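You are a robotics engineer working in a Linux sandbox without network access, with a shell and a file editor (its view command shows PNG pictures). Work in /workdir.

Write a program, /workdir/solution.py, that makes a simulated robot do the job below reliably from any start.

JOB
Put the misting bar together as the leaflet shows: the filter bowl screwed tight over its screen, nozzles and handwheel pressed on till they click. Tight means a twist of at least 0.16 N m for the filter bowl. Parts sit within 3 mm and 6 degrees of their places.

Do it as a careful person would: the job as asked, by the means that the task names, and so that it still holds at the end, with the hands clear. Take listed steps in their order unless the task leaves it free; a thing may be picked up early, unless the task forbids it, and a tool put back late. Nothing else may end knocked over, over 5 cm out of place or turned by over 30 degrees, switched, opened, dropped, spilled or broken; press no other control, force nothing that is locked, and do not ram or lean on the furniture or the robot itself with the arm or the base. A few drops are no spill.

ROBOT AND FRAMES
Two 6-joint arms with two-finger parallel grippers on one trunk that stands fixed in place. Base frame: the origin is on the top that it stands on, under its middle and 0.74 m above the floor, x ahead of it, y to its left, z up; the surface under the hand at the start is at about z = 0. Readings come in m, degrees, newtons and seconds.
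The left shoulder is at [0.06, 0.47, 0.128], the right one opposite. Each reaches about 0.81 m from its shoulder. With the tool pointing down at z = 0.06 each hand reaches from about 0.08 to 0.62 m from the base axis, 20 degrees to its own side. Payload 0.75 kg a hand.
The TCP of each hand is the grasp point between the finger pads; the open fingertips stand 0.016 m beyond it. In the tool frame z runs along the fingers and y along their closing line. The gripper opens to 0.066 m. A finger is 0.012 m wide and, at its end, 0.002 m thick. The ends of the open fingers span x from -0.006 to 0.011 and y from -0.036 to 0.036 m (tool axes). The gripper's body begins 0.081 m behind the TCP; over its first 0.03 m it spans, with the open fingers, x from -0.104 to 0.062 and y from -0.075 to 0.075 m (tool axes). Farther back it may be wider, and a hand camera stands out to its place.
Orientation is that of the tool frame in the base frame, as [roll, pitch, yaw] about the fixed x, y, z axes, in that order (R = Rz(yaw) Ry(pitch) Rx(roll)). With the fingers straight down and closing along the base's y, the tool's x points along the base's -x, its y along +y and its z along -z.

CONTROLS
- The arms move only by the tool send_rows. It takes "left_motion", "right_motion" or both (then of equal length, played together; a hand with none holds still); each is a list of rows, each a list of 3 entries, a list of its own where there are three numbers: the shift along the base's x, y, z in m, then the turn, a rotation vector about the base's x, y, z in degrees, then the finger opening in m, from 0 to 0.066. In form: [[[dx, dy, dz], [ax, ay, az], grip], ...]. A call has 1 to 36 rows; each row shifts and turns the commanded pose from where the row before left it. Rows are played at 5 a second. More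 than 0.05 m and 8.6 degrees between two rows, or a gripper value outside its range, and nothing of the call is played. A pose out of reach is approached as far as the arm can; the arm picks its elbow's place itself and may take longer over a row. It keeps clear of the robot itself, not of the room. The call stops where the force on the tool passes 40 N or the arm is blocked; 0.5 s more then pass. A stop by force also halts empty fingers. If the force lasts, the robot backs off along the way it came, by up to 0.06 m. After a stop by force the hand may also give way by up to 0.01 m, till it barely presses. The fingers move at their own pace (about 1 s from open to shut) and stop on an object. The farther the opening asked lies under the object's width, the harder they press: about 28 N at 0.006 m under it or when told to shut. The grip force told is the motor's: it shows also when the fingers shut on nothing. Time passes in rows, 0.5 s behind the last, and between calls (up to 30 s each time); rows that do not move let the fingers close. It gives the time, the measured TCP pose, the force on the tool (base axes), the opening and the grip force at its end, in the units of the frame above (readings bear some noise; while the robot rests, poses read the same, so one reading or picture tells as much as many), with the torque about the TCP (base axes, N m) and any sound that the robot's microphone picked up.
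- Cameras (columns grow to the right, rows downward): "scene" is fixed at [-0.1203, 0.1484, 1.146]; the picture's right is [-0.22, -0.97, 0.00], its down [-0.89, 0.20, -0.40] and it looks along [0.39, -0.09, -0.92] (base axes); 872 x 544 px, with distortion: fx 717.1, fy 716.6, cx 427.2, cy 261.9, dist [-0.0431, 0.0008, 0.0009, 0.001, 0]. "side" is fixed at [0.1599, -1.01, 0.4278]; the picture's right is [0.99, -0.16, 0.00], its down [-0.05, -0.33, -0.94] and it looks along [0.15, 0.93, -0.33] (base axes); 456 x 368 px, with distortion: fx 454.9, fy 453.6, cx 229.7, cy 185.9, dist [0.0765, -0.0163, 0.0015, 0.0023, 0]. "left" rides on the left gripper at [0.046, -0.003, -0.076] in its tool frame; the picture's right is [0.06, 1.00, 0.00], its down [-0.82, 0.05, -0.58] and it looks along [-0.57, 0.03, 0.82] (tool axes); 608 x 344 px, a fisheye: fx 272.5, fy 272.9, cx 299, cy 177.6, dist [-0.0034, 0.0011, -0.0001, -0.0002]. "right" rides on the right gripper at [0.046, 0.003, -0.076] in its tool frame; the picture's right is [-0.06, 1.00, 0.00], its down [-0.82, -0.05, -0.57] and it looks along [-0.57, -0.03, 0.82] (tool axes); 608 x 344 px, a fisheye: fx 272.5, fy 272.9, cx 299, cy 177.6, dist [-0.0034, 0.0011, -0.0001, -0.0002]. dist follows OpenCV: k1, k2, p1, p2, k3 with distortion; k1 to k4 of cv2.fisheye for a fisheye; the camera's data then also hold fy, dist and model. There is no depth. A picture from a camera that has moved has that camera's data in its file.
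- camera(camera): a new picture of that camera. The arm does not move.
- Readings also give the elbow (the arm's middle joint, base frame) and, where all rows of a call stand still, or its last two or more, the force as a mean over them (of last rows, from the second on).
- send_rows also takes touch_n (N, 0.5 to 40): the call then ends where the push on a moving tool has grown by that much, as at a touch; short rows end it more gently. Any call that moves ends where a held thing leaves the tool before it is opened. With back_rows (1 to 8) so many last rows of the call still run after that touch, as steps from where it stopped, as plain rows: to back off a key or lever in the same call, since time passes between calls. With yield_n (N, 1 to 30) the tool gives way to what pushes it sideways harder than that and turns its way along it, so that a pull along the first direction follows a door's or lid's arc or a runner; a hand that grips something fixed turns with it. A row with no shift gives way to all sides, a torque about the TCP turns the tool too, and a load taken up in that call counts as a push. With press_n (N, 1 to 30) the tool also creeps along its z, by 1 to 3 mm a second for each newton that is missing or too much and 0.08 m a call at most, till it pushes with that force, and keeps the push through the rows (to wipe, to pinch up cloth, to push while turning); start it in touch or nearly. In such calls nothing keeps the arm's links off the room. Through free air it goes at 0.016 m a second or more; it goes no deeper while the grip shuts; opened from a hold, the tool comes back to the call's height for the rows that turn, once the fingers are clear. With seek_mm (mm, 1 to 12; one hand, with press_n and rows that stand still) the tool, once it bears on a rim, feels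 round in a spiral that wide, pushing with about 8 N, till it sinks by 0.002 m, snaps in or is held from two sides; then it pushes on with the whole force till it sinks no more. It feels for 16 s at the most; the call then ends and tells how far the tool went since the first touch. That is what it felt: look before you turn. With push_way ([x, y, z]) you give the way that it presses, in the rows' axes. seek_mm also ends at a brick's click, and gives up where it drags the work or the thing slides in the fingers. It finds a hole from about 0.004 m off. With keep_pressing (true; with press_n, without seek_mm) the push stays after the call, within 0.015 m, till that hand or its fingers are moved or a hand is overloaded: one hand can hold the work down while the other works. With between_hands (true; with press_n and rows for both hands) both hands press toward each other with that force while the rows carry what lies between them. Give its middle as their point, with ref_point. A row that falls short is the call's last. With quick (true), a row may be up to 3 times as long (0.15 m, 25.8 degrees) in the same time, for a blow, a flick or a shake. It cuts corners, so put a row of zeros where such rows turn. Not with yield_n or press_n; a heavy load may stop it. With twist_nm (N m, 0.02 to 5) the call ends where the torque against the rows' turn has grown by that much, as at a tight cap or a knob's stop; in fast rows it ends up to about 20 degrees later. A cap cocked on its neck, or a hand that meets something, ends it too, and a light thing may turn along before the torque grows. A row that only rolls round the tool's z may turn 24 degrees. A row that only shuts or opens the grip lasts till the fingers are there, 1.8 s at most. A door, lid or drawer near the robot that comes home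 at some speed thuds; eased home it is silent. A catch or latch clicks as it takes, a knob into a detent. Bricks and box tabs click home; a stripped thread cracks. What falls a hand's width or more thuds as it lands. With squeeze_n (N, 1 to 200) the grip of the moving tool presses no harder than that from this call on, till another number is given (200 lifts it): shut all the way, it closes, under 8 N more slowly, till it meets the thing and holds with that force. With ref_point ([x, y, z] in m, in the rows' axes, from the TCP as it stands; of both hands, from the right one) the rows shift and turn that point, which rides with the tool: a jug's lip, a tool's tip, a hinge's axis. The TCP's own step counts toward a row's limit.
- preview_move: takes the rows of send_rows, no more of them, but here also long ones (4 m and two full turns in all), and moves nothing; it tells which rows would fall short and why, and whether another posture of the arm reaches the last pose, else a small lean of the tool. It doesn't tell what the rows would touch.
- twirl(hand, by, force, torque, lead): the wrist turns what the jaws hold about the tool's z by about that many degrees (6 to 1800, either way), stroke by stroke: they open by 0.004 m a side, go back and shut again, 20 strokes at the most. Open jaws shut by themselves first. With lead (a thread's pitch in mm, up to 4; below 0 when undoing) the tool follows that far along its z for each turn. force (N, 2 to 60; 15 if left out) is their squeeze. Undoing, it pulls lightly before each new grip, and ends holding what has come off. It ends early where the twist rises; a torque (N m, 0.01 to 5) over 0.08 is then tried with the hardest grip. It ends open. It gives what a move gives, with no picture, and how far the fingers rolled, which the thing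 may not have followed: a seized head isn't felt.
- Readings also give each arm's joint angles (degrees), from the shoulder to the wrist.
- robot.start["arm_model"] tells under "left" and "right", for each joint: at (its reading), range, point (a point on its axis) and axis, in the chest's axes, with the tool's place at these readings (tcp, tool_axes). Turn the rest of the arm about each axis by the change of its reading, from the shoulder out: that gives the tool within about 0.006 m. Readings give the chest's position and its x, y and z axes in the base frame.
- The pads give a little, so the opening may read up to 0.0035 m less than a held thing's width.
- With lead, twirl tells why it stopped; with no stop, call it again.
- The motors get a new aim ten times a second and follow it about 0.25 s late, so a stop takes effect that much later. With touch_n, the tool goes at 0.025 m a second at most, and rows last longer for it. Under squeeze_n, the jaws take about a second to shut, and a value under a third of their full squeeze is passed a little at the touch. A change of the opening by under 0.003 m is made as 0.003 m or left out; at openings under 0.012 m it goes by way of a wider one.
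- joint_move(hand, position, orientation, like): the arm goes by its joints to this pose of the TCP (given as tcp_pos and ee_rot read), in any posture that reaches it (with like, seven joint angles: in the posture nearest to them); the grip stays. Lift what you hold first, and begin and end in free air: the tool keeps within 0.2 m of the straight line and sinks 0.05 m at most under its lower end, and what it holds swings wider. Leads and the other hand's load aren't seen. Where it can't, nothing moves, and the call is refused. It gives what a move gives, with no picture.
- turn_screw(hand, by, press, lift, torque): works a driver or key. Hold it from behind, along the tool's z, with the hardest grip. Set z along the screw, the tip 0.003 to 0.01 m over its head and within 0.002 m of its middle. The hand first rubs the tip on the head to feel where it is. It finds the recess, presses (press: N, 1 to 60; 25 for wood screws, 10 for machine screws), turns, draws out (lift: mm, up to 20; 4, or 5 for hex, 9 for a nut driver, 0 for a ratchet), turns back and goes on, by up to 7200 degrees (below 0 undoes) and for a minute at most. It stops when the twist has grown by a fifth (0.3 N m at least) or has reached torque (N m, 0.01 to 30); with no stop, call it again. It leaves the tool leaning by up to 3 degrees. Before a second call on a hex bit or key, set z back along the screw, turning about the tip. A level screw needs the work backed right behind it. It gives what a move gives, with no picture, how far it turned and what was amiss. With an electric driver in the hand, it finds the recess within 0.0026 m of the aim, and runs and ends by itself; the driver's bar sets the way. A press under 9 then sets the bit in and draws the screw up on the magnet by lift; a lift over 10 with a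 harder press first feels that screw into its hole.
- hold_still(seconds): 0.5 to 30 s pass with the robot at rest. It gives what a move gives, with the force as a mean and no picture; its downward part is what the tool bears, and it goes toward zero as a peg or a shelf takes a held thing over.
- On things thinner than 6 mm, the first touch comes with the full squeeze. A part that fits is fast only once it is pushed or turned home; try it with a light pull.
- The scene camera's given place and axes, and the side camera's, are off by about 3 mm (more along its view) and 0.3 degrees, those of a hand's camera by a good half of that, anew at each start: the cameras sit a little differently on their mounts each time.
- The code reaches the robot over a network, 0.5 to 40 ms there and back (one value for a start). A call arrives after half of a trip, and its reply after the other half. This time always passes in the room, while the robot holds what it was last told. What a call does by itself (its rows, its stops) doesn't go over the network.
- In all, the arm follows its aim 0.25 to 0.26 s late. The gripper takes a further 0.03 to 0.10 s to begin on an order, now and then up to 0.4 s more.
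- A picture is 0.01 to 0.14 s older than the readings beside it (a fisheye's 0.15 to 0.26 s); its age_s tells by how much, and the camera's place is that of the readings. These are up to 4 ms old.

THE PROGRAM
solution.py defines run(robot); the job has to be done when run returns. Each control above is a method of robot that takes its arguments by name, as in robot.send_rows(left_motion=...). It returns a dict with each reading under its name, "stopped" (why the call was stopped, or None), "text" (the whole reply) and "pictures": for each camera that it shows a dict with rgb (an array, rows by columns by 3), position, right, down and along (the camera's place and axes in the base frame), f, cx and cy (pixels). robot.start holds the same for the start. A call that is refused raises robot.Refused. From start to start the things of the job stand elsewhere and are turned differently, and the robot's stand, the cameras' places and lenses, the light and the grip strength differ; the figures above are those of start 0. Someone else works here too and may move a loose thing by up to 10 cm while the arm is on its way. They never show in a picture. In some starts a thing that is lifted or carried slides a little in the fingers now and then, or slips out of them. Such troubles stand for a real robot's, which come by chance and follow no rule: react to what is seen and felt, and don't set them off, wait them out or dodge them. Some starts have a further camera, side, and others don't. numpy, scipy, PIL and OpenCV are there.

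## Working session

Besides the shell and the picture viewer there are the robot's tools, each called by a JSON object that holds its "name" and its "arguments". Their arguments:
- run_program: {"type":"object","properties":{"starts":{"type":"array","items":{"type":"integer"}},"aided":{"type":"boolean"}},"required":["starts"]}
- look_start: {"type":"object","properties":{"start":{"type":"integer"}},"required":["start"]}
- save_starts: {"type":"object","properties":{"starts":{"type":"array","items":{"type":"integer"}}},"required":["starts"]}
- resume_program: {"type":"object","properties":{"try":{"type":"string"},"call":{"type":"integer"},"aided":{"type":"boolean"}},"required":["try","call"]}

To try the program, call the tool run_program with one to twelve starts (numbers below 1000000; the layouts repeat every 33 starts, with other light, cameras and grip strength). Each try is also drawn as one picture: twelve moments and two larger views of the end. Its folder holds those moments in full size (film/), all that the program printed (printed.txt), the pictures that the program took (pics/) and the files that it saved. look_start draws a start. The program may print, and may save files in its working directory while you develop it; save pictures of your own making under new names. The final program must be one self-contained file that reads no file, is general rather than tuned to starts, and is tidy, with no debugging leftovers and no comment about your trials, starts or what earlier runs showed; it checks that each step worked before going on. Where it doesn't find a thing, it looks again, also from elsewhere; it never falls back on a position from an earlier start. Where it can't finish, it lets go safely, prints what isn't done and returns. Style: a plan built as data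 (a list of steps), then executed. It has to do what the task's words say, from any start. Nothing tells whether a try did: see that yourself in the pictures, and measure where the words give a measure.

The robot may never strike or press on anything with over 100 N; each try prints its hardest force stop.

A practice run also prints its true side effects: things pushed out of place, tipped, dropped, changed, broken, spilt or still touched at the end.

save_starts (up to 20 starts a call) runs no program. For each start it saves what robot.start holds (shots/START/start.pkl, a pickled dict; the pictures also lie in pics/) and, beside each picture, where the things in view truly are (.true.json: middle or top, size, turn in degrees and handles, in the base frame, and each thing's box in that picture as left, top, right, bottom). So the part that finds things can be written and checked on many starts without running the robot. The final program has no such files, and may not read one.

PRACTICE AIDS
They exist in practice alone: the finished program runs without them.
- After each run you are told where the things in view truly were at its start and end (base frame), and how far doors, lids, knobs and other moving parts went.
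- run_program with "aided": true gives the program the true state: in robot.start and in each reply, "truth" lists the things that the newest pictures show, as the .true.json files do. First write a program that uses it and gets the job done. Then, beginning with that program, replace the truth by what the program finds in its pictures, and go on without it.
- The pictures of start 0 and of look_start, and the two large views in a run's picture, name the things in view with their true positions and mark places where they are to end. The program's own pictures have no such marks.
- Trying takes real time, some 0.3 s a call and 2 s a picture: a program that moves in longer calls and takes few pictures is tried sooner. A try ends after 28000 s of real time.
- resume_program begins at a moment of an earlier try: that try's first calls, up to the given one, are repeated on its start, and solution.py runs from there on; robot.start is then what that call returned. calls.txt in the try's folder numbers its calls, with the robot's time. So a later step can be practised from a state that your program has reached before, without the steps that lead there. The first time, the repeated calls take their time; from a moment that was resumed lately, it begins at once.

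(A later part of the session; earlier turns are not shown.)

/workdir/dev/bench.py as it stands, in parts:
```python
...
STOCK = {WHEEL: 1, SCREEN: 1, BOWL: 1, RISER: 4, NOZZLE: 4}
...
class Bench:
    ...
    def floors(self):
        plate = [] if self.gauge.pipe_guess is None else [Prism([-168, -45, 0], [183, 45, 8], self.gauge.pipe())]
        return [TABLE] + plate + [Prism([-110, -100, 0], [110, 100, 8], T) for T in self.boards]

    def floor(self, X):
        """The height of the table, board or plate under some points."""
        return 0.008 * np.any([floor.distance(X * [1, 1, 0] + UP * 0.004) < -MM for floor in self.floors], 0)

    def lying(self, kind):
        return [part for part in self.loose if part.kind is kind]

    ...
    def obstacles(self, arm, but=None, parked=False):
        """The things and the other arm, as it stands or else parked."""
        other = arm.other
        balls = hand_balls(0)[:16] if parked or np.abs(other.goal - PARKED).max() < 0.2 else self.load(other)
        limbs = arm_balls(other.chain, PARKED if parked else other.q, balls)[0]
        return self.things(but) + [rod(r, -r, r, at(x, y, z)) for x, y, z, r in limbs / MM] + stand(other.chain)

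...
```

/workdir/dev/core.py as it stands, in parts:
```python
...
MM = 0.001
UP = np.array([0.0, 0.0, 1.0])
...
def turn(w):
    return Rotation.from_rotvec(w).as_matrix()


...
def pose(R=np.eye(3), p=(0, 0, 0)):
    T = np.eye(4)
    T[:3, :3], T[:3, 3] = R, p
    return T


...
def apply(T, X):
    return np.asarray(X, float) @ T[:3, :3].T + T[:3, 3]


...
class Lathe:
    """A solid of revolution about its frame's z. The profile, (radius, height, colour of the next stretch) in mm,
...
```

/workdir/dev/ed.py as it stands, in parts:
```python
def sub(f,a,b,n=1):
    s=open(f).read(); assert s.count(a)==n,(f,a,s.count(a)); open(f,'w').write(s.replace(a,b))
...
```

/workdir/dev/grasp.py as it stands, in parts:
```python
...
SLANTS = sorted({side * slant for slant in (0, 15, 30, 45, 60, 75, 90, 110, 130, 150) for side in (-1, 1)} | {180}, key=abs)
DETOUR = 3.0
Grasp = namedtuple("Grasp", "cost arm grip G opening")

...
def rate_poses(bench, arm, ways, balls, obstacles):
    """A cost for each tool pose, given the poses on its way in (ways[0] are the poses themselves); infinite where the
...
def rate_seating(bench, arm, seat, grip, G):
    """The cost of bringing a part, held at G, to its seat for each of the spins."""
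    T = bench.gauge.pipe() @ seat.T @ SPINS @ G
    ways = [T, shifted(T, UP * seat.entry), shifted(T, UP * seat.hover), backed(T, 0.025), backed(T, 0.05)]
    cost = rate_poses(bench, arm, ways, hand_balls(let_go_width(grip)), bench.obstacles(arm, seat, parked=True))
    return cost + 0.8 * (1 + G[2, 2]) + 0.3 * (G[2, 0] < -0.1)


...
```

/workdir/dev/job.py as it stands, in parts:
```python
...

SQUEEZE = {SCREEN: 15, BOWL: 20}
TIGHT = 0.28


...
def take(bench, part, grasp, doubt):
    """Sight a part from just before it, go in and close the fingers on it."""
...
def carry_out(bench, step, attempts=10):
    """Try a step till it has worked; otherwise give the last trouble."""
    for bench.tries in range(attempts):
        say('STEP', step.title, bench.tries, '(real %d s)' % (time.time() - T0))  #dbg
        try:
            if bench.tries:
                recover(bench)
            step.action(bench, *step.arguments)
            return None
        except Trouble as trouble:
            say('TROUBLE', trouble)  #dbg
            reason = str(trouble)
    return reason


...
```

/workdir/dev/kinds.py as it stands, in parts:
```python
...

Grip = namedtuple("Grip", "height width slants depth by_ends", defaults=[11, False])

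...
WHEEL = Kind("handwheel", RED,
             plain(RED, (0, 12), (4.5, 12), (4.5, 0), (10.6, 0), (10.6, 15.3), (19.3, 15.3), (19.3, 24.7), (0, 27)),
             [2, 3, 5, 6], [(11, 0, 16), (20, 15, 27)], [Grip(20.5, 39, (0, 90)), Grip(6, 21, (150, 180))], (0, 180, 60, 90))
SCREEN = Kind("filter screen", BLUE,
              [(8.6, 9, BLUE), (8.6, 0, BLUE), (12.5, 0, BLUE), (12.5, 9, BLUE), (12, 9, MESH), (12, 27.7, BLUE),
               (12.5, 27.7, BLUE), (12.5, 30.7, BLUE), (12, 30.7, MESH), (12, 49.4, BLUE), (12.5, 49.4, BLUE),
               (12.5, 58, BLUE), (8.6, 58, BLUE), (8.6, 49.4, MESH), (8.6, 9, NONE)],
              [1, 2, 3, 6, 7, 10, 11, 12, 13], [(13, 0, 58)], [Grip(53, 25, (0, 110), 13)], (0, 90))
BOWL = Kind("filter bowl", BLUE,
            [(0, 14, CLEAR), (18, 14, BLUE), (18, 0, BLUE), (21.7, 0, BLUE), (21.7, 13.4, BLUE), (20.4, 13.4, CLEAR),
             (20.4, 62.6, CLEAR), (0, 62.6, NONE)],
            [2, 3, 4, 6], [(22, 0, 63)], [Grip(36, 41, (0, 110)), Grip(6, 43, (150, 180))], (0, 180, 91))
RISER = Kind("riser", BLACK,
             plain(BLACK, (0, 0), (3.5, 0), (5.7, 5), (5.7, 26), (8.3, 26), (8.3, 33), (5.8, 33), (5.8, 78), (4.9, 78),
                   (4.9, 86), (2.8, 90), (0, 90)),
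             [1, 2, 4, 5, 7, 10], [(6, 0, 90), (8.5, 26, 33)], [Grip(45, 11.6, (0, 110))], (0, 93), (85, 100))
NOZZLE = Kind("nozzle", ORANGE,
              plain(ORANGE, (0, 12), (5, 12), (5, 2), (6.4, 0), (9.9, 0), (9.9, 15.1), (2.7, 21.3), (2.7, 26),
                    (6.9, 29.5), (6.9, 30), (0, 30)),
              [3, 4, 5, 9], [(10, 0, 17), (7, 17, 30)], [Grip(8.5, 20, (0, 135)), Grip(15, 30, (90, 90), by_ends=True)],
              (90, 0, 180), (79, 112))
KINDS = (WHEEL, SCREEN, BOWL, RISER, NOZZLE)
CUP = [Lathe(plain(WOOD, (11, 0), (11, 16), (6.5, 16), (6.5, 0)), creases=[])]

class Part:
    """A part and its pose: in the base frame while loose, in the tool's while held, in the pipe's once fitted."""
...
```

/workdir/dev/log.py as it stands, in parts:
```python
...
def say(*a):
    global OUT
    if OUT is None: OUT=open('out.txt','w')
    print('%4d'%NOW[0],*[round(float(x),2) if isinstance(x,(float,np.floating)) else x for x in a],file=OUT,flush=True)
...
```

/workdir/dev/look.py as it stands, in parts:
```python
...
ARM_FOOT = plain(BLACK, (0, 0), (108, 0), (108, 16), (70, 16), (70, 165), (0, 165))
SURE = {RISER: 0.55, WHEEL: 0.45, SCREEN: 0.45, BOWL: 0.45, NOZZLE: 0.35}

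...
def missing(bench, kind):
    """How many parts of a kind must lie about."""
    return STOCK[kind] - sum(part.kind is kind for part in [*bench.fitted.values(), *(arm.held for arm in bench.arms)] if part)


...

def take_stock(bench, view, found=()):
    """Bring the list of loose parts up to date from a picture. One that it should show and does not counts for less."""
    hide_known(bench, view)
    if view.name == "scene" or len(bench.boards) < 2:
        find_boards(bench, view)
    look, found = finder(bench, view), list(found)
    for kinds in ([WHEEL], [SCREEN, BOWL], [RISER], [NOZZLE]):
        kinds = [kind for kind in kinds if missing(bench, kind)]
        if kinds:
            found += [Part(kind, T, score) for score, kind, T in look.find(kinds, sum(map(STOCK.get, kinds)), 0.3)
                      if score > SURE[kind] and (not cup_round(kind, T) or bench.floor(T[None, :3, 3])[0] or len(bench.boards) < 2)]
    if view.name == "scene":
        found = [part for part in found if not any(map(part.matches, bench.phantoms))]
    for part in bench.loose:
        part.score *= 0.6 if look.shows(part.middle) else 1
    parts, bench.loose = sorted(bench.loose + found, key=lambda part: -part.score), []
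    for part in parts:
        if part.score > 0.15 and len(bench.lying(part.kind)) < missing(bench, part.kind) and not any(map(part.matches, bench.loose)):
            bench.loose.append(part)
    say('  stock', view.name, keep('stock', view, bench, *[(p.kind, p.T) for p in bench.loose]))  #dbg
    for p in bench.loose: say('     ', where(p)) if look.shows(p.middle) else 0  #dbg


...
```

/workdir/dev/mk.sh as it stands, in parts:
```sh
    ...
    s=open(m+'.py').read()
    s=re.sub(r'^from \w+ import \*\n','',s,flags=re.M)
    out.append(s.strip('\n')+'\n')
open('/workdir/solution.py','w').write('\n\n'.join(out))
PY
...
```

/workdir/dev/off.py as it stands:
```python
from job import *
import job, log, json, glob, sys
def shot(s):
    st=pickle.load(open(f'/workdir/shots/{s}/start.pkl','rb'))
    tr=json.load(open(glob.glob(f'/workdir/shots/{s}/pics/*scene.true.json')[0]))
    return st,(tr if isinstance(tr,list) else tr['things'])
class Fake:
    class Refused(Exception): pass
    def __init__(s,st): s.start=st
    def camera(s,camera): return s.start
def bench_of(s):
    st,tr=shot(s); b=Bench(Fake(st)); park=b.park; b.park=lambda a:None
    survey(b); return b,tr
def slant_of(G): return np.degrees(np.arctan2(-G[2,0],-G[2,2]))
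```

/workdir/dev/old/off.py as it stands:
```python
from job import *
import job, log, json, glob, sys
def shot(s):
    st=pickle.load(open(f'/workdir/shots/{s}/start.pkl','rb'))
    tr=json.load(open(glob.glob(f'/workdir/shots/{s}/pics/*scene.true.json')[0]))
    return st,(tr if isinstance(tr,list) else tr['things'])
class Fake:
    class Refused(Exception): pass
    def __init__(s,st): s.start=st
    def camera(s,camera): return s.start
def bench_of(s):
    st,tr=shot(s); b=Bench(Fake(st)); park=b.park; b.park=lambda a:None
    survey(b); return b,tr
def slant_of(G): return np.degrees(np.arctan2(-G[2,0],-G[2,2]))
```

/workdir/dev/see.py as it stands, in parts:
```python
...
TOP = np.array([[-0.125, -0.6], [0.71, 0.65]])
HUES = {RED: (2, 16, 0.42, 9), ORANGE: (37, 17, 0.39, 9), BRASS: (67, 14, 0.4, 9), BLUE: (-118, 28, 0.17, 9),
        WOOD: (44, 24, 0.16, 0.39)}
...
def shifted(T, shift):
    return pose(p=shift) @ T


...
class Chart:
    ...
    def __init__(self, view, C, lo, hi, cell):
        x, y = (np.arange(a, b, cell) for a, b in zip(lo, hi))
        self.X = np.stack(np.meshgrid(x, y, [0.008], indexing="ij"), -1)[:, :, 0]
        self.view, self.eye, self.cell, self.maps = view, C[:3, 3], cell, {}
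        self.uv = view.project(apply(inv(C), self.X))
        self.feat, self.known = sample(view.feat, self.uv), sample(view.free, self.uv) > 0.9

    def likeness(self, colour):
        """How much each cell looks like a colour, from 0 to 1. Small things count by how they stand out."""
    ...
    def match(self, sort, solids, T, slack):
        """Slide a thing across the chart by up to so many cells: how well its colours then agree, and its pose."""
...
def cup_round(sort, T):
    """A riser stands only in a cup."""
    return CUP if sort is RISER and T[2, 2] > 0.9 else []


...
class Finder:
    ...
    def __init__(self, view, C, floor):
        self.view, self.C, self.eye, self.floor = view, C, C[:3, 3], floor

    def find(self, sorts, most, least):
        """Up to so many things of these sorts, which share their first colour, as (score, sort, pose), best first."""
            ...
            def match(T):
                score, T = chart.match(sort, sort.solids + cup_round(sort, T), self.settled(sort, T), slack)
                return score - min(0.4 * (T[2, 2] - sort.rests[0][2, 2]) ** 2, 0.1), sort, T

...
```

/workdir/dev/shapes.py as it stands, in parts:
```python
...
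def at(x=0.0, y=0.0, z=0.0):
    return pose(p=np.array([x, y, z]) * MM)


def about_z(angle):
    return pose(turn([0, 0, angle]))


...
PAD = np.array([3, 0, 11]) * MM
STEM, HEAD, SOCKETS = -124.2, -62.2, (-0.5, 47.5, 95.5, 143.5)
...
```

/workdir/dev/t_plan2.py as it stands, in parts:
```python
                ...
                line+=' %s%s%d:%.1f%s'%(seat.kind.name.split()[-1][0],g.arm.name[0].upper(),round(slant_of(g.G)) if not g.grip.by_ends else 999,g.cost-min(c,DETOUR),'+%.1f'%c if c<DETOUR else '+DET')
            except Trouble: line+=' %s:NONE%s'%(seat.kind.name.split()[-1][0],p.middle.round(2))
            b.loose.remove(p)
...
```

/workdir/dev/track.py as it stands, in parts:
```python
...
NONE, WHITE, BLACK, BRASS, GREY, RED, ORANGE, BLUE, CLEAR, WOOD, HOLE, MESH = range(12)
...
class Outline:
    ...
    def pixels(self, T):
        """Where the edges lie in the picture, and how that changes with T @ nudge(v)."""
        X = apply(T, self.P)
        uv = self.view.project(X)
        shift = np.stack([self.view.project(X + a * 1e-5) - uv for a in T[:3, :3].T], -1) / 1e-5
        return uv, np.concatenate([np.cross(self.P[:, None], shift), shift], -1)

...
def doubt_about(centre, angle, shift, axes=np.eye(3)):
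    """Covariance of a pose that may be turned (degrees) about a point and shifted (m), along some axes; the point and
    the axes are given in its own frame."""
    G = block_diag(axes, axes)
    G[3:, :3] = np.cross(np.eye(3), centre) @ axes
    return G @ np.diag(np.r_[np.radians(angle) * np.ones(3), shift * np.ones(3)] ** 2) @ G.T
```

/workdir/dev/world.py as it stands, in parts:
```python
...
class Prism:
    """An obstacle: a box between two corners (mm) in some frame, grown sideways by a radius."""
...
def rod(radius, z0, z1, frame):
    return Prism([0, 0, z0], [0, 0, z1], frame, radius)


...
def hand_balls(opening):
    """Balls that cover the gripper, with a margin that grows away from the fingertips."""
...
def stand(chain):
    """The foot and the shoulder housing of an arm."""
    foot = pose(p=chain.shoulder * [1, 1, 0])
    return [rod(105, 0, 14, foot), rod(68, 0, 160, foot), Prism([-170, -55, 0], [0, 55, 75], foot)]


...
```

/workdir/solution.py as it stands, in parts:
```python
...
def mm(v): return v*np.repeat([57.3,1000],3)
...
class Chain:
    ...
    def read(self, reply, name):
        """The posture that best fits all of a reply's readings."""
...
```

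```bash
cd /workdir/dev && export OMP_NUM_THREADS=1 OPENBLAS_NUM_THREADS=1 && sed -i 's/except Trouble: line/except (Trouble,AttributeError): line/' t_plan2.py && (python3 t_plan2.py 1 0 2 3 4 5 7 9 > o0.txt 2>&1 & python3 t_plan2.py 10 11 12 13 14 15 17 18 19 > o1.txt 2>&1; wait); cat o0.txt o1.txt | cut -c1-250
cat > final.py <<'EOF'
"""Builds the final solution.py: no debugging lines."""
import re, ast, sys
HEAD = '''"""Puts the misting bar together: handwheel, filter screen, filter bowl, four risers and four nozzles.

The parts are found by their colours and fitted by their edges to models of their shapes. Views of the pipe tell the
arms' zero errors. PLAN, at the end, lists the steps; each checks its result and is tried again if that is wanting.
Poses are 4 x 4 matrices; lengths are in metres unless they are said to be in mm.
"""
'''
SECTIONS = [("core", "Geometry, cameras and solids"), ("track", "Fitting solids to a picture's edges"),
            ("shapes", "The fingers and the pipe"), ("kin", "Kinematics"), ("world", "Obstacles and free ways"),
            ("rig", "Calibration and arm control"), ("kinds", "The parts"), ("see", "Finding things by their colours"),
            ("marks", "Watching a held part"), ("bench", "The state of the work"), ("look", "Looking"),
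            ("grasp", "Choosing grasps"), ("job", "The job")]
out = []
for name, title in SECTIONS:
    s = open(name + '.py').read()
    s = re.sub(r'^from \w+ import \*\n', '', s, flags=re.M)
    s = re.sub(r'^.*#dbg\n', '', s, flags=re.M).strip('\n') + '\n'
    banner = '# ---- %s ----\n\n' % title
    if name == 'core':
        imports, s = s.split('\nMM = ', 1)
        out.append(HEAD + imports + '\n' + banner + 'MM = ' + s)
    else:
        out.append(banner + s)
text = '\n\n'.join(out)
open(sys.argv[1] if len(sys.argv) > 1 else '/workdir/solution.py', 'w').write(text)
tree = ast.parse(text)
for i, l in enumerate(text.split('\n'), 1):
    if len(l) > 120: print('long', i, len(l))
import builtins, collections
loads = collections.Counter(n.id for n in ast.walk(tree) if isinstance(n, ast.Name) and isinstance(n.ctx, ast.Load))
attrs = collections.Counter(n.attr for n in ast.walk(tree) if isinstance(n, ast.Attribute) and isinstance(n.ctx, ast.Load))
stores = {n.id for n in ast.walk(tree) if isinstance(n, ast.Name) and not isinstance(n.ctx, ast.Load)}
defs = {n.name for n in ast.walk(tree) if isinstance(n, (ast.FunctionDef, ast.ClassDef))}
args = {n.arg for n in ast.walk(tree) if isinstance(n, ast.arg)}
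imps = {(a.asname or a.name) for n in ast.walk(tree) if isinstance(n, (ast.Import, ast.ImportFrom)) for a in n.names}
excs = {n.name for n in ast.walk(tree) if isinstance(n, ast.ExceptHandler)}
print('undefined', [k for k in loads if k not in stores | defs | args | imps | excs and not hasattr(builtins, k)])
print('unused', [k for k in stores | defs | imps if not loads[k] and not attrs[k] and not k.startswith('_')])
print('unused attrs', {n.attr for n in ast.walk(tree) if isinstance(n, ast.Attribute) and isinstance(n.ctx, ast.Store) and not attrs[n.attr]})
for f in ast.walk(tree):
    if isinstance(f, ast.FunctionDef):
        ld = {n.id for n in ast.walk(f) if isinstance(n, ast.Name) and isinstance(n.ctx, ast.Load)}
        st = {n.id for n in ast.walk(f) if isinstance(n, ast.Name) and isinstance(n.ctx, ast.Store)} | {a.arg for a in f.args.args}
        u = [k for k in st - ld if k not in ('_', 'self')]
        if u: print('in', f.name, 'unused', u)
top = collections.Counter([n.name for n in tree.body if isinstance(n, (ast.FunctionDef, ast.ClassDef))] + [t.id for n in tree.body if isinstance(n, ast.Assign) for t in ast.walk(n) if isinstance(t, ast.Name) and isinstance(t.ctx, ast.Store) and t.id.isupper()])
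print('twice', [k for k, c in top.items() if c > 1], 'lines', text.count('\n'))
EOF
python3 final.py /tmp/final.py
```

```text
 1 hL0:0.1+0.2 sL0:0.1+0.1 bL0:0.1+0.3 rR0:0.2+0.2 rR0:0.1+0.2 rR0:0.1+0.2 rR0:0.1+0.2 nR-75:1.9+1.7 nR-45:3.3+1.0 nR-90:0.1+1.8 3s
 0 hL0:0.1+0.2 sL0:0.1+0.1 bL0:0.1+0.3 rR0:0.2+0.2 rR0:0.1+0.2 rR0:0.1+0.2 rR0:0.1+0.2 nR75:0.3+2.1 2s
 2 hL0:0.1+0.2 sL0:0.1+0.1 bL0:0.1+0.3 rR0:0.2+0.2 rR0:0.1+0.2 rR0:0.1+0.2 rR0:0.1+0.2 nR-75:0.3+1.5 nR-30:0.7+0.8 nR110:0.1+2.8 nR-75:0.5+1.4 3s
 3 hL0:0.1+0.2 sL0:0.1+0.1 bL0:0.1+0.3 rR0:0.2+0.2 rR0:0.1+0.2 rR0:0.1+0.2 rR0:0.1+0.2 nR999:1.7+DET nR-45:0.6+1.0 nR-45:0.6+1.0 nR-60:0.2+1.2 3s
 4 hL0:0.1+0.2 sL0:0.1+0.1 bL0:0.1+0.3 rR0:0.1+0.2 rR0:0.1+0.2 rR0:0.1+0.2 rR0:0.1+0.2 nR90:0.1+2.5 nR-110:2.8+DET nR60:0.1+1.7 nR-90:0.3+1.8 4s
 5 hL0:0.6+0.2 bL0:0.1+0.3 rR0:0.1+0.2 rR0:0.1+0.2 rR0:0.1+0.2 rR0:0.1+0.2 nR-45:0.7+1.1 nR-75:0.3+1.6 nR130:0.8+DET nR-90:1.1+1.8 3s
 7 hL0:0.1+0.2 sL0:0.1+0.1 bL0:0.1+0.3 rR0:0.2+0.2 rR0:0.1+0.2 rR0:0.1+0.2 rR0:0.1+0.2 nR999:1.7+DET nR-60:0.3+1.2 nR-60:0.2+1.2 nR-75:0.6+1.4 3s
 9 hL0:0.1+0.2 sL0:0.1+0.1 bL0:0.1+0.3 rR0:0.2+0.2 rR0:0.1+0.2 rR0:0.1+0.2 rR0:0.1+0.2 nR-45:0.6+1.3 nR-60:0.3+1.3 nR-60:0.3+1.2 nR-30:0.4+0.8 3s
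10 hL0:0.1+0.2 sL0:0.1+0.1 bL0:0.1+0.3 nR-60:0.2+1.3 nL-45:0.8+1.0 nR-90:0.2+1.8 2s
11 hL-15:0.1+0.2 sL0:0.1+0.1 bL0:0.1+0.3 rR0:0.1+0.2 rR0:0.1+0.2 rR0:0.1+0.2 rR0:0.1+0.2 nR0:0.1+0.7 nR-45:0.3+1.0 nR-75:0.6+1.5 nR-90:1.2+1.8 3s
12 hL-30:0.2+0.4 sL0:0.1+0.1 bL0:0.1+0.3 rR0:0.2+0.2 rR0:0.1+0.2 rR0:0.1+0.2 rR0:0.1+0.2 nR-75:0.4+1.5 nR-45:0.4+1.0 nR-75:2.0+1.4 nR60:0.1+1.6 3s
13 rR0:0.1+0.2 rR0:0.1+0.2 rR0:0.1+0.2 rR0:0.1+0.2 nR-60:0.6+1.4 nR-60:0.8+1.2 nR-45:0.6+1.0 nR75:0.6+1.9 2s
14 hL0:0.1+0.2 sL0:0.1+0.1 bL0:0.1+0.3 rR0:0.2+0.2 rR0:0.1+0.2 rR0:0.1+0.2 rR0:0.1+0.2 nR-60:0.3+1.3 nR-45:0.5+1.0 nR-45:0.4+1.0 nR-75:0.8+1.5 3s
15 hL-15:0.1+0.2 sL0:0.1+0.1 bL0:0.1+0.3 rR0:0.2+0.2 rR0:0.1+0.2 rR0:0.1+0.2 rR0:0.1+0.2 nL-45:0.2+1.0 nR-75:0.3+1.5 nR60:0.1+1.7 3s
17 hL0:0.1+0.2 sL0:0.1+0.1 bL0:0.1+0.3 rR0:0.1+0.2 rR0:0.1+0.2 rR0:0.1+0.2 nR75:0.2+2.1 nR-45:0.4+1.0 nR75:0.1+1.9 nR-60:0.4+1.2 3s
18 hL0:0.1+0.2 sL0:0.1+0.1 bL0:0.1+0.3 rR0:0.2+0.2 rR0:0.1+0.2 rR0:0.1+0.2 nR-90:0.2+2.0 nR-45:0.4+1.0 nR-75:1.2+1.5 nR-60:0.3+1.2 3s
19 hL0:0.1+0.2 sL0:0.1+0.1 bL0:0.1+0.3 rR0:0.2+0.2 rR0:0.1+0.2 rR0:0.1+0.2 rR0:0.1+0.2 nR999:1.7+DET nR-60:0.3+1.2 nL-45:0.3+1.1 nR-45:3.0+1.0 3s
long 433 122
long 872 122
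long 878 124
long 906 125
long 1053 121
long 1070 126
long 1126 121
long 1157 121
long 1202 122
long 1286 122
long 1407 122
long 1502 127
long 1522 132
long 1529 133
long 1580 123
long 1634 121
long 1668 124
long 1732 121
long 1747 125
long 1780 121
long 1968 125
long 2018 122
long 2044 121
long 2102 124
undefined []
unused ['run', 'KINDS']
unused attrs set()
in edges unused ['eye']
twice [] lines 2315
```

```bash
cd /workdir/dev && grep -n '.\{121,\}' core.py track.py shapes.py kin.py world.py rig.py kinds.py see.py marks.py bench.py look.py grasp.py job.py | grep -v '#dbg'
```

```text
shapes.py:41:        solids.append(Lathe([(0, x - 16, WHITE), (15.4, x - 16, WHITE), (15.4, x + 16, WHITE), (0, x + 16, NONE)], along))
kinds.py:29:    that cover it, and its grips. It may rest at the given tilts, most likely at the first, or be propped up at others."""
kinds.py:35:        super().__init__(name, solids, [colour], UP * self.length / 2 / MM, np.hypot(self.length / 2, self.radius) / MM, [])
kinds.py:63:             [2, 3, 5, 6], [(11, 0, 16), (20, 15, 27)], [Grip(20.5, 39, (0, 90)), Grip(6, 21, (150, 180))], (0, 180, 60, 90))
see.py:112:            hit, near = (cv2.matchTemplate(self.likeness(colour), np.float32(m), cv2.TM_CCORR) for m in (inside, around))
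see.py:129:    return [trial for i, trial in enumerate(trials) if (i < 4 or tilts[i] not in tilts[:i]) and trial[0] > trials[0][0] - 0.2]
see.py:185:        return np.ptp(self.floor(point + np.array([about_z(a)[:3, 0] for a in range(7)]) * (sort.reach + 0.004))) > 0.002
see.py:216:            rough = [match(shifted(T, (seed + sight * (apply(T, sort.middle)[2] - seed[2])) * [1, 1, 0])) for T in rests]
marks.py:37:        apart = np.linalg.norm(pixels[:, None] - uv, axis=2) + 5 * np.abs(np.c_[np.cos(across), np.sin(across)] @ along.T)
bench.py:49:            things += [Prism([-182, -17, 0], [180, 17, 46], T), rod(16, 0, 55, T @ at(STEM)), rod(9, 0, 80, T @ at(STEM)),
look.py:4:              Lathe(plain(BLACK, (0, 0), (32, 0), (32, 600), (75, 620), (75, 830), (0, 830)), pose(turn([0, -0.245, 0])))]
look.py:101:    return STOCK[kind] - sum(part.kind is kind for part in [*bench.fitted.values(), *(arm.held for arm in bench.arms)] if part)
look.py:121:                      if score > SURE[kind] and (not cup_round(kind, T) or bench.floor(T[None, :3, 3])[0] or len(bench.boards) < 2)]
look.py:128:        if part.score > 0.15 and len(bench.lying(part.kind)) < missing(bench, part.kind) and not any(map(part.matches, bench.loose)):
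look.py:181:    while any(sum(part.score > SURE[kind] + 0.08 for part in bench.lying(kind)) < count for kind, count in wanted.items()):
look.py:237:    cov = doubt_about(apply(back, PAD), [0.5, 1.5 * bold, 1], np.array([0.7 * bold, 0.3, 0.7 * bold]) * MM, back[:3, :3])
grasp.py:4:SLANTS = sorted({side * slant for slant in (0, 15, 30, 45, 60, 75, 90, 110, 130, 150) for side in (-1, 1)} | {180}, key=abs)
grasp.py:68:            onward = min(rate_seating(bench, arm, seat, grip, G).min(), DETOUR + 0.2 * abs(G[2, 2])) + 1.5 * grip.by_ends
grasp.py:83:    things = bench.things(but) + bench.floors[1:] + bench.cloth + [thing for arm in bench.arms for thing in stand(arm.chain)]
grasp.py:116:    worth = room - 0.3 * np.abs(far[0] - 0.42) - 0.6 * np.maximum(far[1] - 0.48, 0) + 0.01 * bench.rng.random(len(spots))
job.py:157:    take(bench, Part(part.kind, giver.tool @ part.T), grasp, lambda look: doubt_about(part.kind.middle, [3, 3, 0.01], 0.003))
job.py:209:    point of the tool ended, and whether the part went home: with a click, or else by bearing the full push down there."""
job.py:236:    """Whether the held part, wherever a push has made it slide in the fingers, is straight and well down on its seat."""
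job.py:295:            cost = rate_poses(bench, arm, [T, shifted(T, UP * 0.06)], hand_balls(opening), bench.obstacles(arm, seat, True))
```

```bash
cd /workdir/dev && python3 - <<'EOF'
from ed import *
sub('shapes.py','''        solids.append(Lathe([(0, x - 16, WHITE), (15.4, x - 16, WHITE), (15.4, x + 16, WHITE), (0, x + 16, NONE)], along))
''','''        solids.append(Lathe([(0, x - 16, WHITE), (15.4, x - 16, WHITE), (15.4, x + 16, WHITE), (0, x + 16, NONE)],
                            along))
''')
sub('kinds.py','''    that cover it, and its grips. It may rest at the given tilts, most likely at the first, or be propped up at others."""''',
'''    that cover it, and its grips. It may rest at the given tilts, most likely the first, or be propped up at others."""''')
sub('kinds.py','''        super().__init__(name, solids, [colour], UP * self.length / 2 / MM, np.hypot(self.length / 2, self.radius) / MM, [])
''','''        reach = np.hypot(self.length / 2, self.radius)
        super().__init__(name, solids, [colour], UP * self.length / 2 / MM, reach / MM, [])
''')
sub('kinds.py','''Grip(6, 21, (150, 180))], (0, 180, 60, 90))''','''Grip(6, 21, (150, 180))],
             (0, 180, 60, 90))''')
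sub('kinds.py','''KINDS = (WHEEL, SCREEN, BOWL, RISER, NOZZLE)
''','''KINDS = (WHEEL, SCREEN, BOWL, RISER, NOZZLE)  #dbg
''')
sub('kinds.py','''Grip = namedtuple("Grip",''','''# Where the pads take a part (mm from its foot), how wide it is there, between which angles the fingers may stand to its
# axis, how far beyond the TCP it lies, and whether it is taken by its two ends.
Grip = namedtuple("Grip",''')
sub('see.py','''            hit, near = (cv2.matchTemplate(self.likeness(colour), np.float32(m), cv2.TM_CCORR) for m in (inside, around))
''','''            like = self.likeness(colour)
            hit, near = (cv2.matchTemplate(like, np.float32(mask), cv2.TM_CCORR) for mask in (inside, around))
''')
sub('see.py','''    return [trial for i, trial in enumerate(trials) if (i < 4 or tilts[i] not in tilts[:i]) and trial[0] > trials[0][0] - 0.2]
''','''    return [trial for i, trial in enumerate(trials)
            if (i < 4 or tilts[i] not in tilts[:i]) and trial[0] > trials[0][0] - 0.2]
''')
sub('see.py','''        return np.ptp(self.floor(point + np.array([about_z(a)[:3, 0] for a in range(7)]) * (sort.reach + 0.004))) > 0.002
''','''        ring = np.array([about_z(angle)[:3, 0] for angle in range(7)]) * (sort.reach + 0.004)
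        return np.ptp(self.floor(point + ring)) > 0.002
''')
sub('see.py','''            rough = [match(shifted(T, (seed + sight * (apply(T, sort.middle)[2] - seed[2])) * [1, 1, 0])) for T in rests]
''','''            rough = [match(shifted(T, (seed + sight * (apply(T, sort.middle)[2] - seed[2])) * [1, 1, 0]))
                     for T in rests]
''')
sub('see.py','''HUES = {''','''# For each colour: its hue and spread in degrees, and its least and greatest strength.
HUES = {''')
sub('marks.py','''        apart = np.linalg.norm(pixels[:, None] - uv, axis=2) + 5 * np.abs(np.c_[np.cos(across), np.sin(across)] @ along.T)
''','''        askew = np.abs(np.c_[np.cos(across), np.sin(across)] @ along.T)
        apart = np.linalg.norm(pixels[:, None] - uv, axis=2) + 5 * askew
''')
sub('bench.py','''            things += [Prism([-182, -17, 0], [180, 17, 46], T), rod(16, 0, 55, T @ at(STEM)), rod(9, 0, 80, T @ at(STEM)),
                       rod(23, 0, 68, T @ at(HEAD))] + [rod(11, 0, 71, T @ at(x)) for x in SOCKETS]
''','''            posts = [(16, 55, STEM), (9, 80, STEM), (23, 68, HEAD)] + [(11, 71, x) for x in SOCKETS]
            things += [Prism([-182, -17, 0], [180, 17, 46], T)] + [rod(r, 0, top, T @ at(x)) for r, top, x in posts]
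''')
sub('look.py','''(75, 830), (0, 830)), pose(turn([0, -0.245, 0])))]''','''(75, 830), (0, 830)),
                    pose(turn([0, -0.245, 0])))]''')
sub('look.py','''    return STOCK[kind] - sum(part.kind is kind for part in [*bench.fitted.values(), *(arm.held for arm in bench.arms)] if part)
''','''    used = list(bench.fitted.values()) + [arm.held for arm in bench.arms if arm.held]
    return STOCK[kind] - sum(part.kind is kind for part in used)
''')
sub('look.py','''            found += [Part(kind, T, score) for score, kind, T in look.find(kinds, sum(map(STOCK.get, kinds)), 0.3)
                      if score > SURE[kind] and (not cup_round(kind, T) or bench.floor(T[None, :3, 3])[0] or len(bench.boards) < 2)]
''','''            found += [Part(kind, T, score) for score, kind, T in look.find(kinds, sum(map(STOCK.get, kinds)), 0.3)
                      if score > SURE[kind] and can_rest(bench, kind, T)]
''')
sub('look.py','''def take_stock(''','''def can_rest(bench, kind, T):
    """The cups that risers stand in are on a board."""
    return not cup_round(kind, T) or bench.floor(T[None, :3, 3])[0] or len(bench.boards) < 2


def take_stock(''')
sub('look.py','''        if part.score > 0.15 and len(bench.lying(part.kind)) < missing(bench, part.kind) and not any(map(part.matches, bench.loose)):
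''','''        wanted = len(bench.lying(part.kind)) < missing(bench, part.kind)
        if wanted and part.score > 0.15 and not any(map(part.matches, bench.loose)):
''')
sub('look.py','''    while any(sum(part.score > SURE[kind] + 0.08 for part in bench.lying(kind)) < count for kind, count in wanted.items()):
''','''    while any(sum(part.score > SURE[kind] + 0.08 for part in bench.lying(kind)) < wanted[kind] for kind in wanted):
''')
sub('look.py','''    cov = doubt_about(apply(back, PAD), [0.5, 1.5 * bold, 1], np.array([0.7 * bold, 0.3, 0.7 * bold]) * MM, back[:3, :3])
''','''    shift = np.array([0.7 * bold, 0.3, 0.7 * bold]) * MM
    cov = doubt_about(apply(back, PAD), [0.5, 1.5 * bold, 1], shift, back[:3, :3])
''')
sub('grasp.py','''SLANTS = sorted({side * slant for slant in (0, 15, 30, 45, 60, 75, 90, 110, 130, 150) for side in (-1, 1)} | {180}, key=abs)
''','''SLANTS = [0, -15, 15, -30, 30, -45, 45, -60, 60, -75, 75, -90, 90, -110, 110, -130, 130, -150, 150, 180]
''')
sub('grasp.py','''            onward = min(rate_seating(bench, arm, seat, grip, G).min(), DETOUR + 0.2 * abs(G[2, 2])) + 1.5 * grip.by_ends
''','''            seating = rate_seating(bench, arm, seat, grip, G).min()
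            onward = min(seating, DETOUR + 0.2 * abs(G[2, 2])) + 1.5 * grip.by_ends
''')
sub('grasp.py','''    things = bench.things(but) + bench.floors[1:] + bench.cloth + [thing for arm in bench.arms for thing in stand(arm.chain)]
''','''    stands = [thing for arm in bench.arms for thing in stand(arm.chain)]
    things = bench.things(but) + bench.floors[1:] + bench.cloth + stands
''')
sub('grasp.py','''    worth = room - 0.3 * np.abs(far[0] - 0.42) - 0.6 * np.maximum(far[1] - 0.48, 0) + 0.01 * bench.rng.random(len(spots))
''','''    worth = room - 0.3 * np.abs(far[0] - 0.42) - 0.6 * np.maximum(far[1] - 0.48, 0)
    worth += 0.01 * bench.rng.random(len(spots))
''')
sub('job.py','''    take(bench, Part(part.kind, giver.tool @ part.T), grasp, lambda look: doubt_about(part.kind.middle, [3, 3, 0.01], 0.003))
''','''    doubt = doubt_about(part.kind.middle, [3, 3, 0.01], 0.003)
    take(bench, Part(part.kind, giver.tool @ part.T), grasp, lambda look: doubt)
''')
sub('job.py','''    point of the tool ended, and whether the part went home: with a click, or else by bearing the full push down there."""''',
'''    point of the tool ended, and whether the part went home: with a click, or by bearing the full push down there."""''')
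sub('job.py','''    """Whether the held part, wherever a push has made it slide in the fingers, is straight and well down on its seat."""''',
'''    """Whether the held part, however a push has made it slide in the fingers, is straight and well down its seat."""''')
sub('job.py','''            cost = rate_poses(bench, arm, [T, shifted(T, UP * 0.06)], hand_balls(opening), bench.obstacles(arm, seat, True))
''','''            obstacles = bench.obstacles(arm, seat, parked=True)
            cost = rate_poses(bench, arm, [T, shifted(T, UP * 0.06)], hand_balls(opening), obstacles)
''')
sub('job.py','''        except Trouble as trouble:
            say('TROUBLE', trouble)  #dbg
''','''        except (Trouble, ValueError) as trouble:
            say('TROUBLE', trouble, '' if isinstance(trouble, Trouble) else traceback.format_exc())  #dbg
''')
sub('job.py','''SQUEEZE = {SCREEN: 15, BOWL: 20}
TIGHT = 0.28
''','''SQUEEZE = {SCREEN: 15, BOWL: 20}  # newtons; the other parts bear the full grip
TIGHT = 0.28  # N m beyond the wrist's own friction
''')
sub('grasp.py','''DETOUR = 3.0
''','''DETOUR = 3.0  # the cost of setting a part down and taking it anew
''')
sub('look.py','''SURE = {RISER''','''# The score from which a part counts as found.
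SURE = {RISER''')
EOF
python3 final.py /tmp/final.py
cat > force.py <<'EOF'
_best=best_grasp
_cnt={}
def best_grasp(bench,part,seat):
    n=_cnt[part.kind.name]=_cnt.get(part.kind.name,0)+1
    if part.kind in (NOZZLE,) and n in (1,4) or part.kind is WHEEL and n==1:
        say('FORCE draw out'); return None
    return _best(bench,part,seat)
EOF
./mk.sh core log track shapes kin world rig kinds see marks bench look grasp job force wrap
```

```text
undefined []
unused ['run']
unused attrs set()
in edges unused ['eye']
twice [] lines 2340
```

{"name": "run_program", "arguments": {"starts": [67,34,70,73,85,98]}}

```text
start 67: the program ran to its end; ended at 1063 s after 526 calls; force stops 0; side effects: none; picture: runs/028_start67/film.png
truly, at the start (base frame, m): misting pipe middle [0.279, -0.005, 0.04], turned -92.0 degrees; black riser middle [0.385, -0.237, 0.053], turned -90.0 degrees; black riser middle [0.385, -0.289, 0.053], turned -90.0 degrees; black riser middle [0.385, -0.341, 0.053], turned -90.0 degrees; black riser middle [0.385, -0.393, 0.053], turned -90.0 degrees; filter screen middle [0.36, 0.265, 0.037], turned -84.0 degrees; orange mist nozzle middle [0.452, -0.25, 0.013], turned -18.0 degrees; orange mist nozzle middle [0.243, -0.268, 0.018], turned -122.0 degrees; orange mist nozzle middle [0.404, -0.146, 0.01], turned 111.0 degrees; orange mist nozzle middle [0.212, -0.417, 0.01], turned -156.0 degrees; filter bowl middle [0.35, 0.359, 0.04], turned -174.0 degrees; red handwheel middle [0.238, 0.279, 0.022], turned -161.0 degrees; seed cloth middle [0.276, -0.501, 0.024], its own corners [[0.177, -0.481, 0.014], [0.251, -0.509, 0.001], [0.369, -0.518, 0.001], [0.269, -0.46, 0.038]], 14% lying open; parts board middle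 [0.34, -0.315, 0.012], turned -90.0 degrees; parts board middle [0.314, 0.325, 0.004], turned -84.0 degrees
truly, at the end (base frame, m): misting pipe middle [0.279, -0.005, 0.04], turned -92.0 degrees; black riser middle [0.276, -0.101, 0.092], turned -110.0 degrees; black riser middle [0.275, -0.149, 0.092], turned -31.0 degrees; black riser middle [0.278, -0.052, 0.092], turned -92.0 degrees; black riser middle [0.279, -0.005, 0.092], turned -129.0 degrees; filter screen middle [0.281, 0.057, 0.087], turned -120.0 degrees; orange mist nozzle middle [0.278, -0.051, 0.142], turned -139.0 degrees; orange mist nozzle middle [0.275, -0.149, 0.142], turned -53.0 degrees; orange mist nozzle middle [0.276, -0.101, 0.142], turned -22.0 degrees; orange mist nozzle middle [0.279, -0.005, 0.142], turned 111.0 degrees; filter bowl middle [0.281, 0.057, 0.088], turned 141.0 degrees; red handwheel middle [0.283, 0.119, 0.08], turned -112.0 degrees; seed cloth middle [0.276, -0.501, 0.024], its own corners [[0.177, -0.481, 0.014], [0.251, -0.509, 0.001], [0.369, -0.518, 0.001], [0.269, -0.46, 0.038]], 14% lying open; parts board middle [0.314, 0.325, 0.004], turned -84.0 degrees; parts board middle [0.337, -0.317, 0.012], turned -90.0 degrees
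The misting bar is put together.

start 34: the program ran to its end; ended at 1047 s after 498 calls; force stops 0; side effects: none; picture: runs/028_start34/film.png
truly, at the start (base frame, m): misting pipe middle [0.279, -0.005, 0.04], turned -92.0 degrees; black riser middle [0.385, -0.237, 0.053], turned -90.0 degrees; black riser middle [0.385, -0.289, 0.053], turned -90.0 degrees; black riser middle [0.385, -0.341, 0.053], turned -90.0 degrees; black riser middle [0.385, -0.393, 0.053], turned -90.0 degrees; filter screen middle [0.36, 0.265, 0.037], turned -84.0 degrees; orange mist nozzle middle [0.453, -0.25, 0.013], turned -18.0 degrees; orange mist nozzle middle [0.243, -0.268, 0.018], turned -122.0 degrees; orange mist nozzle middle [0.404, -0.146, 0.01], turned 111.0 degrees; orange mist nozzle middle [0.213, -0.417, 0.01], turned -156.0 degrees; filter bowl middle [0.35, 0.36, 0.04], turned -174.0 degrees; red handwheel middle [0.238, 0.279, 0.022], turned -161.0 degrees; seed cloth middle [0.277, -0.5, 0.024], its own corners [[0.178, -0.481, 0.014], [0.252, -0.509, 0.001], [0.369, -0.518, 0.001], [0.269, -0.46, 0.038]], 14% lying open; parts board middle [0.34, -0.315, 0.012], turned -90.0 degrees; parts board middle [0.314, 0.326, 0.004], turned -84.0 degrees
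truly, at the end (base frame, m): misting pipe middle [0.279, -0.005, 0.04], turned -92.0 degrees; black riser middle [0.277, -0.1, 0.092], turned -92.0 degrees; black riser middle [0.275, -0.149, 0.092], turned -31.0 degrees; black riser middle [0.278, -0.053, 0.092], turned -92.0 degrees; black riser middle [0.279, -0.005, 0.092], turned -101.0 degrees; filter screen middle [0.281, 0.057, 0.087], turned -130.0 degrees; orange mist nozzle middle [0.28, -0.005, 0.142], turned -143.0 degrees; orange mist nozzle middle [0.242, -0.27, 0.018], turned -35.0 degrees; orange mist nozzle middle [0.277, -0.053, 0.142], turned -31.0 degrees; orange mist nozzle middle [0.14, -0.062, 0.01], turned -171.0 degrees; filter bowl middle [0.281, 0.057, 0.088], turned 169.0 degrees; red handwheel middle [0.283, 0.119, 0.08], turned -102.0 degrees; parts board middle [0.338, -0.316, 0.012], turned -90.0 degrees; parts board middle [0.314, 0.326, 0.004], turned -84.0 degrees; leaflet middle [0.55, 0.013, 0.133], turned -89.0 degrees
Stopped: there is no free way for the right arm. Not done: press nozzle 3 on; press nozzle 4 on; check the finished bar; draw the hands back.

start 70: the program ran to its end; ended at 1104 s after 533 calls; force stops 0; side effects: none; picture: runs/028_start70/film.png
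truly, at the start (base frame, m): misting pipe middle [0.24, 0.01, 0.04], turned -82.0 degrees; black riser middle [0.41, -0.242, 0.053], turned -91.0 degrees; black riser middle [0.408, -0.294, 0.053], turned -91.0 degrees; black riser middle [0.407, -0.346, 0.053], turned -91.0 degrees; black riser middle [0.406, -0.398, 0.053], turned -91.0 degrees; filter screen middle [0.343, 0.267, 0.037], turned -97.0 degrees; orange mist nozzle middle [0.13, -0.344, 0.01], turned -112.0 degrees; orange mist nozzle middle [0.462, -0.318, 0.018], turned -1.0 degrees; orange mist nozzle middle [0.342, -0.075, 0.01], turned 131.0 degrees; orange mist nozzle middle [0.37, -0.174, 0.01], turned 34.0 degrees; filter bowl middle [0.354, 0.361, 0.04], turned 173.0 degrees; red handwheel middle [0.388, 0.43, 0.022], turned 159.0 degrees; parts board middle [0.311, 0.336, 0.004], turned -97.0 degrees; parts board middle [0.363, -0.319, 0.012], turned -91.0 degrees; seed cloth middle [0.277, -0.5, 0.024], its own corners [[0.178, -0.481, 0.014], [0.252, -0.509, 0.001], [0.369, -0.518, 0.001], [0.269, -0.46, 0.038]], 14% lying open
truly, at the end (base frame, m): misting pipe middle [0.24, 0.01, 0.04], turned -82.0 degrees; black riser middle [0.24, 0.01, 0.092], turned -93.0 degrees; black riser middle [0.253, -0.084, 0.092], turned -73.0 degrees; black riser middle [0.26, -0.133, 0.092], turned -13.0 degrees; black riser middle [0.247, -0.038, 0.092], turned -84.0 degrees; filter screen middle [0.231, 0.072, 0.086], turned -118.0 degrees; orange mist nozzle middle [0.24, 0.01, 0.142], turned 167.0 degrees; orange mist nozzle middle [0.26, -0.133, 0.142], turned -21.0 degrees; orange mist nozzle middle [0.253, -0.083, 0.142], turned -172.0 degrees; orange mist nozzle middle [0.247, -0.038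, 0.142], turned -133.0 degrees; filter bowl middle [0.231, 0.071, 0.088], turned 95.0 degrees; red handwheel middle [0.222, 0.133, 0.08], turned 97.0 degrees; seed cloth middle [0.277, -0.5, 0.024], its own corners [[0.178, -0.481, 0.014], [0.252, -0.509, 0.001], [0.369, -0.518, 0.001], [0.269, -0.46, 0.038]], 14% lying open; parts board middle [0.362, -0.319, 0.012], turned -91.0 degrees; parts board middle [0.311, 0.336, 0.004], turned -97.0 degrees
The misting bar is put together.

start 73: the program ran to its end; ended at 1003 s after 503 calls; force stops 0; side effects: none; picture: runs/028_start73/film.png
truly, at the start (base frame, m): misting pipe middle [0.257, 0.016, 0.04], turned -89.0 degrees; black riser middle [0.385, -0.237, 0.053], turned -90.0 degrees; black riser middle [0.385, -0.289, 0.053], turned -90.0 degrees; black riser middle [0.385, -0.341, 0.053], turned -90.0 degrees; black riser middle [0.385, -0.393, 0.053], turned -90.0 degrees; filter screen middle [0.372, 0.274, 0.037], turned -92.0 degrees; orange mist nozzle middle [0.509, -0.424, 0.01], turned -130.0 degrees; orange mist nozzle middle [0.355, -0.074, 0.01], turned 74.0 degrees; orange mist nozzle middle [0.537, -0.256, 0.01], turned 32.0 degrees; orange mist nozzle middle [0.133, -0.259, 0.01], turned -55.0 degrees; filter bowl middle [0.376, 0.369, 0.04], turned 178.0 degrees; red handwheel middle [0.35, 0.115, 0.014], turned -77.0 degrees; parts board middle [0.335, 0.34, 0.004], turned -92.0 degrees; seed cloth middle [0.276, -0.501, 0.024], its own corners [[0.177, -0.481, 0.014], [0.251, -0.509, 0.001], [0.369, -0.518, 0.001], [0.269, -0.46, 0.038]], 14% lying open; parts board middle [0.34, -0.315, 0.012], turned -90.0 degrees
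truly, at the end (base frame, m): misting pipe middle [0.257, 0.016, 0.04], turned -89.0 degrees; black riser middle [0.259, -0.128, 0.092], turned -39.0 degrees; black riser middle [0.258, -0.08, 0.092], turned -90.0 degrees; black riser middle [0.258, -0.032, 0.092], turned -90.0 degrees; black riser middle [0.257, 0.016, 0.092], turned -109.0 degrees; filter screen middle [0.257, 0.078, 0.086], turned -121.0 degrees; orange mist nozzle middle [0.259, -0.128, 0.142], turned -29.0 degrees; orange mist nozzle middle [0.257, 0.016, 0.142], turned 23.0 degrees; orange mist nozzle middle [0.258, -0.032, 0.142], turned -166.0 degrees; orange mist nozzle middle [0.258, -0.08, 0.142], turned -31.0 degrees; filter bowl middle [0.257, 0.078, 0.088], turned 143.0 degrees; red handwheel middle [0.256, 0.14, 0.08], turned -136.0 degrees; seed cloth middle [0.276, -0.501, 0.024], its own corners [[0.177, -0.481, 0.014], [0.251, -0.509, 0.001], [0.369, -0.518, 0.001], [0.269, -0.46, 0.038]], 14% lying open; parts board middle [0.335, 0.34, 0.004], turned -92.0 degrees; parts board middle [0.336, -0.315, 0.012], turned -90.0 degrees
The misting bar is put together.

start 85: the program ran to its end; ended at 1159 s after 564 calls; force stops 0; side effects: none; picture: runs/028_start85/film.png
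truly, at the start (base frame, m): misting pipe middle [0.291, 0.016, 0.04], turned -101.0 degrees; black riser middle [0.435, -0.237, 0.053], turned -90.0 degrees; black riser middle [0.435, -0.289, 0.053], turned -90.0 degrees; black riser middle [0.435, -0.341, 0.053], turned -90.0 degrees; black riser middle [0.435, -0.393, 0.053], turned -90.0 degrees; filter screen middle [0.418, 0.27, 0.037], turned -90.0 degrees; orange mist nozzle middle [0.555, -0.353, 0.01], turned -78.0 degrees; orange mist nozzle middle [0.495, -0.235, 0.012], turned 43.0 degrees; orange mist nozzle middle [0.433, -0.075, 0.01], turned 89.0 degrees; orange mist nozzle middle [0.519, -0.344, 0.01], turned -131.0 degrees; filter bowl middle [0.418, 0.365, 0.04], turned -180.0 degrees; red handwheel middle [0.371, 0.495, 0.014], turned -102.0 degrees; parts board middle [0.39, -0.315, 0.012], turned -90.0 degrees; seed cloth middle [0.326, -0.501, 0.024], its own corners [[0.227, -0.481, 0.014], [0.301, -0.509, 0.001], [0.419, -0.518, 0.001], [0.319, -0.46, 0.038]], 14% lying open; parts board middle [0.378, 0.335, 0.004], turned -90.0 degrees
truly, at the end (base frame, m): misting pipe middle [0.29, 0.016, 0.04], turned -101.0 degrees; black riser middle [0.263, -0.125, 0.092], turned -44.0 degrees; black riser middle [0.272, -0.078, 0.092], turned -103.0 degrees; black riser middle [0.282, -0.03, 0.092], turned -120.0 degrees; black riser middle [0.291, 0.017, 0.092], turned -112.0 degrees; filter screen middle [0.302, 0.078, 0.085], turned -130.0 degrees; orange mist nozzle middle [0.263, -0.125, 0.142], turned -64.0 degrees; orange mist nozzle middle [0.291, 0.018, 0.142], turned -30.0 degrees; orange mist nozzle middle [0.282, -0.03, 0.142], turned 167.0 degrees; orange mist nozzle middle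 [0.272, -0.078, 0.142], turned -60.0 degrees; filter bowl middle [0.302, 0.078, 0.088], turned 86.0 degrees; red handwheel middle [0.314, 0.139, 0.08], turned -18.0 degrees; seed cloth middle [0.326, -0.501, 0.024], its own corners [[0.227, -0.481, 0.014], [0.301, -0.509, 0.001], [0.419, -0.518, 0.001], [0.319, -0.46, 0.038]], 14% lying open; parts board middle [0.378, 0.335, 0.004], turned -90.0 degrees; parts board middle [0.388, -0.317, 0.012], turned -91.0 degrees
The misting bar is put together.

start 98: the program ran to its end; ended at 988 s after 504 calls; force stops 1, the hardest at 42 N; side effects: none; picture: runs/028_start98/film.png
truly, at the start (base frame, m): misting pipe middle [0.253, -0.007, 0.04], turned -90.0 degrees; black riser middle [0.385, -0.237, 0.053], turned -90.0 degrees; black riser middle [0.385, -0.289, 0.053], turned -90.0 degrees; black riser middle [0.385, -0.341, 0.053], turned -90.0 degrees; black riser middle [0.385, -0.393, 0.053], turned -90.0 degrees; filter screen middle [0.365, 0.273, 0.037], turned -88.0 degrees; orange mist nozzle middle [0.285, -0.298, 0.018], turned 19.0 degrees; orange mist nozzle middle [0.248, -0.443, 0.015], turned -120.0 degrees; orange mist nozzle middle [0.525, -0.257, 0.01], turned -31.0 degrees; orange mist nozzle middle [0.134, -0.337, 0.01], turned -109.0 degrees; filter bowl middle [0.362, 0.368, 0.04], turned -178.0 degrees; red handwheel middle [0.344, 0.175, 0.014], turned -114.0 degrees; seed cloth middle [0.277, -0.5, 0.024], its own corners [[0.178, -0.481, 0.014], [0.252, -0.509, 0.001], [0.369, -0.518, 0.001], [0.269, -0.46, 0.038]], 14% lying open; parts board middle [0.34, -0.315, 0.012], turned -90.0 degrees; parts board middle [0.323, 0.336, 0.004], turned -88.0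 degrees
truly, at the end (base frame, m): misting pipe middle [0.253, -0.007, 0.04], turned -90.0 degrees; black riser middle [0.254, -0.151, 0.092], turned -39.0 degrees; black riser middle [0.253, -0.103, 0.092], turned -90.0 degrees; black riser middle [0.253, -0.055, 0.092], turned -90.0 degrees; black riser middle [0.253, -0.006, 0.092], turned -110.0 degrees; filter screen middle [0.252, 0.055, 0.085], turned -118.0 degrees; orange mist nozzle middle [0.253, -0.103, 0.142], turned -31.0 degrees; orange mist nozzle middle [0.253, -0.055, 0.142], turned -39.0 degrees; orange mist nozzle middle [0.253, -0.006, 0.142], turned -35.0 degrees; orange mist nozzle middle [0.253, -0.151, 0.142], turned -25.0 degrees; filter bowl middle [0.253, 0.055, 0.088], turned 134.0 degrees; red handwheel middle [0.252, 0.117, 0.08], turned 175.0 degrees; seed cloth middle [0.277, -0.5, 0.024], its own corners [[0.178, -0.481, 0.014], [0.252, -0.509, 0.001], [0.369, -0.518, 0.001], [0.269, -0.46, 0.038]], 14% lying open; parts board middle [0.323, 0.336, 0.004], turned -88.0 degrees; parts board middle [0.338, -0.316, 0.012], turned -90.0 degrees
The misting bar is put together.
```

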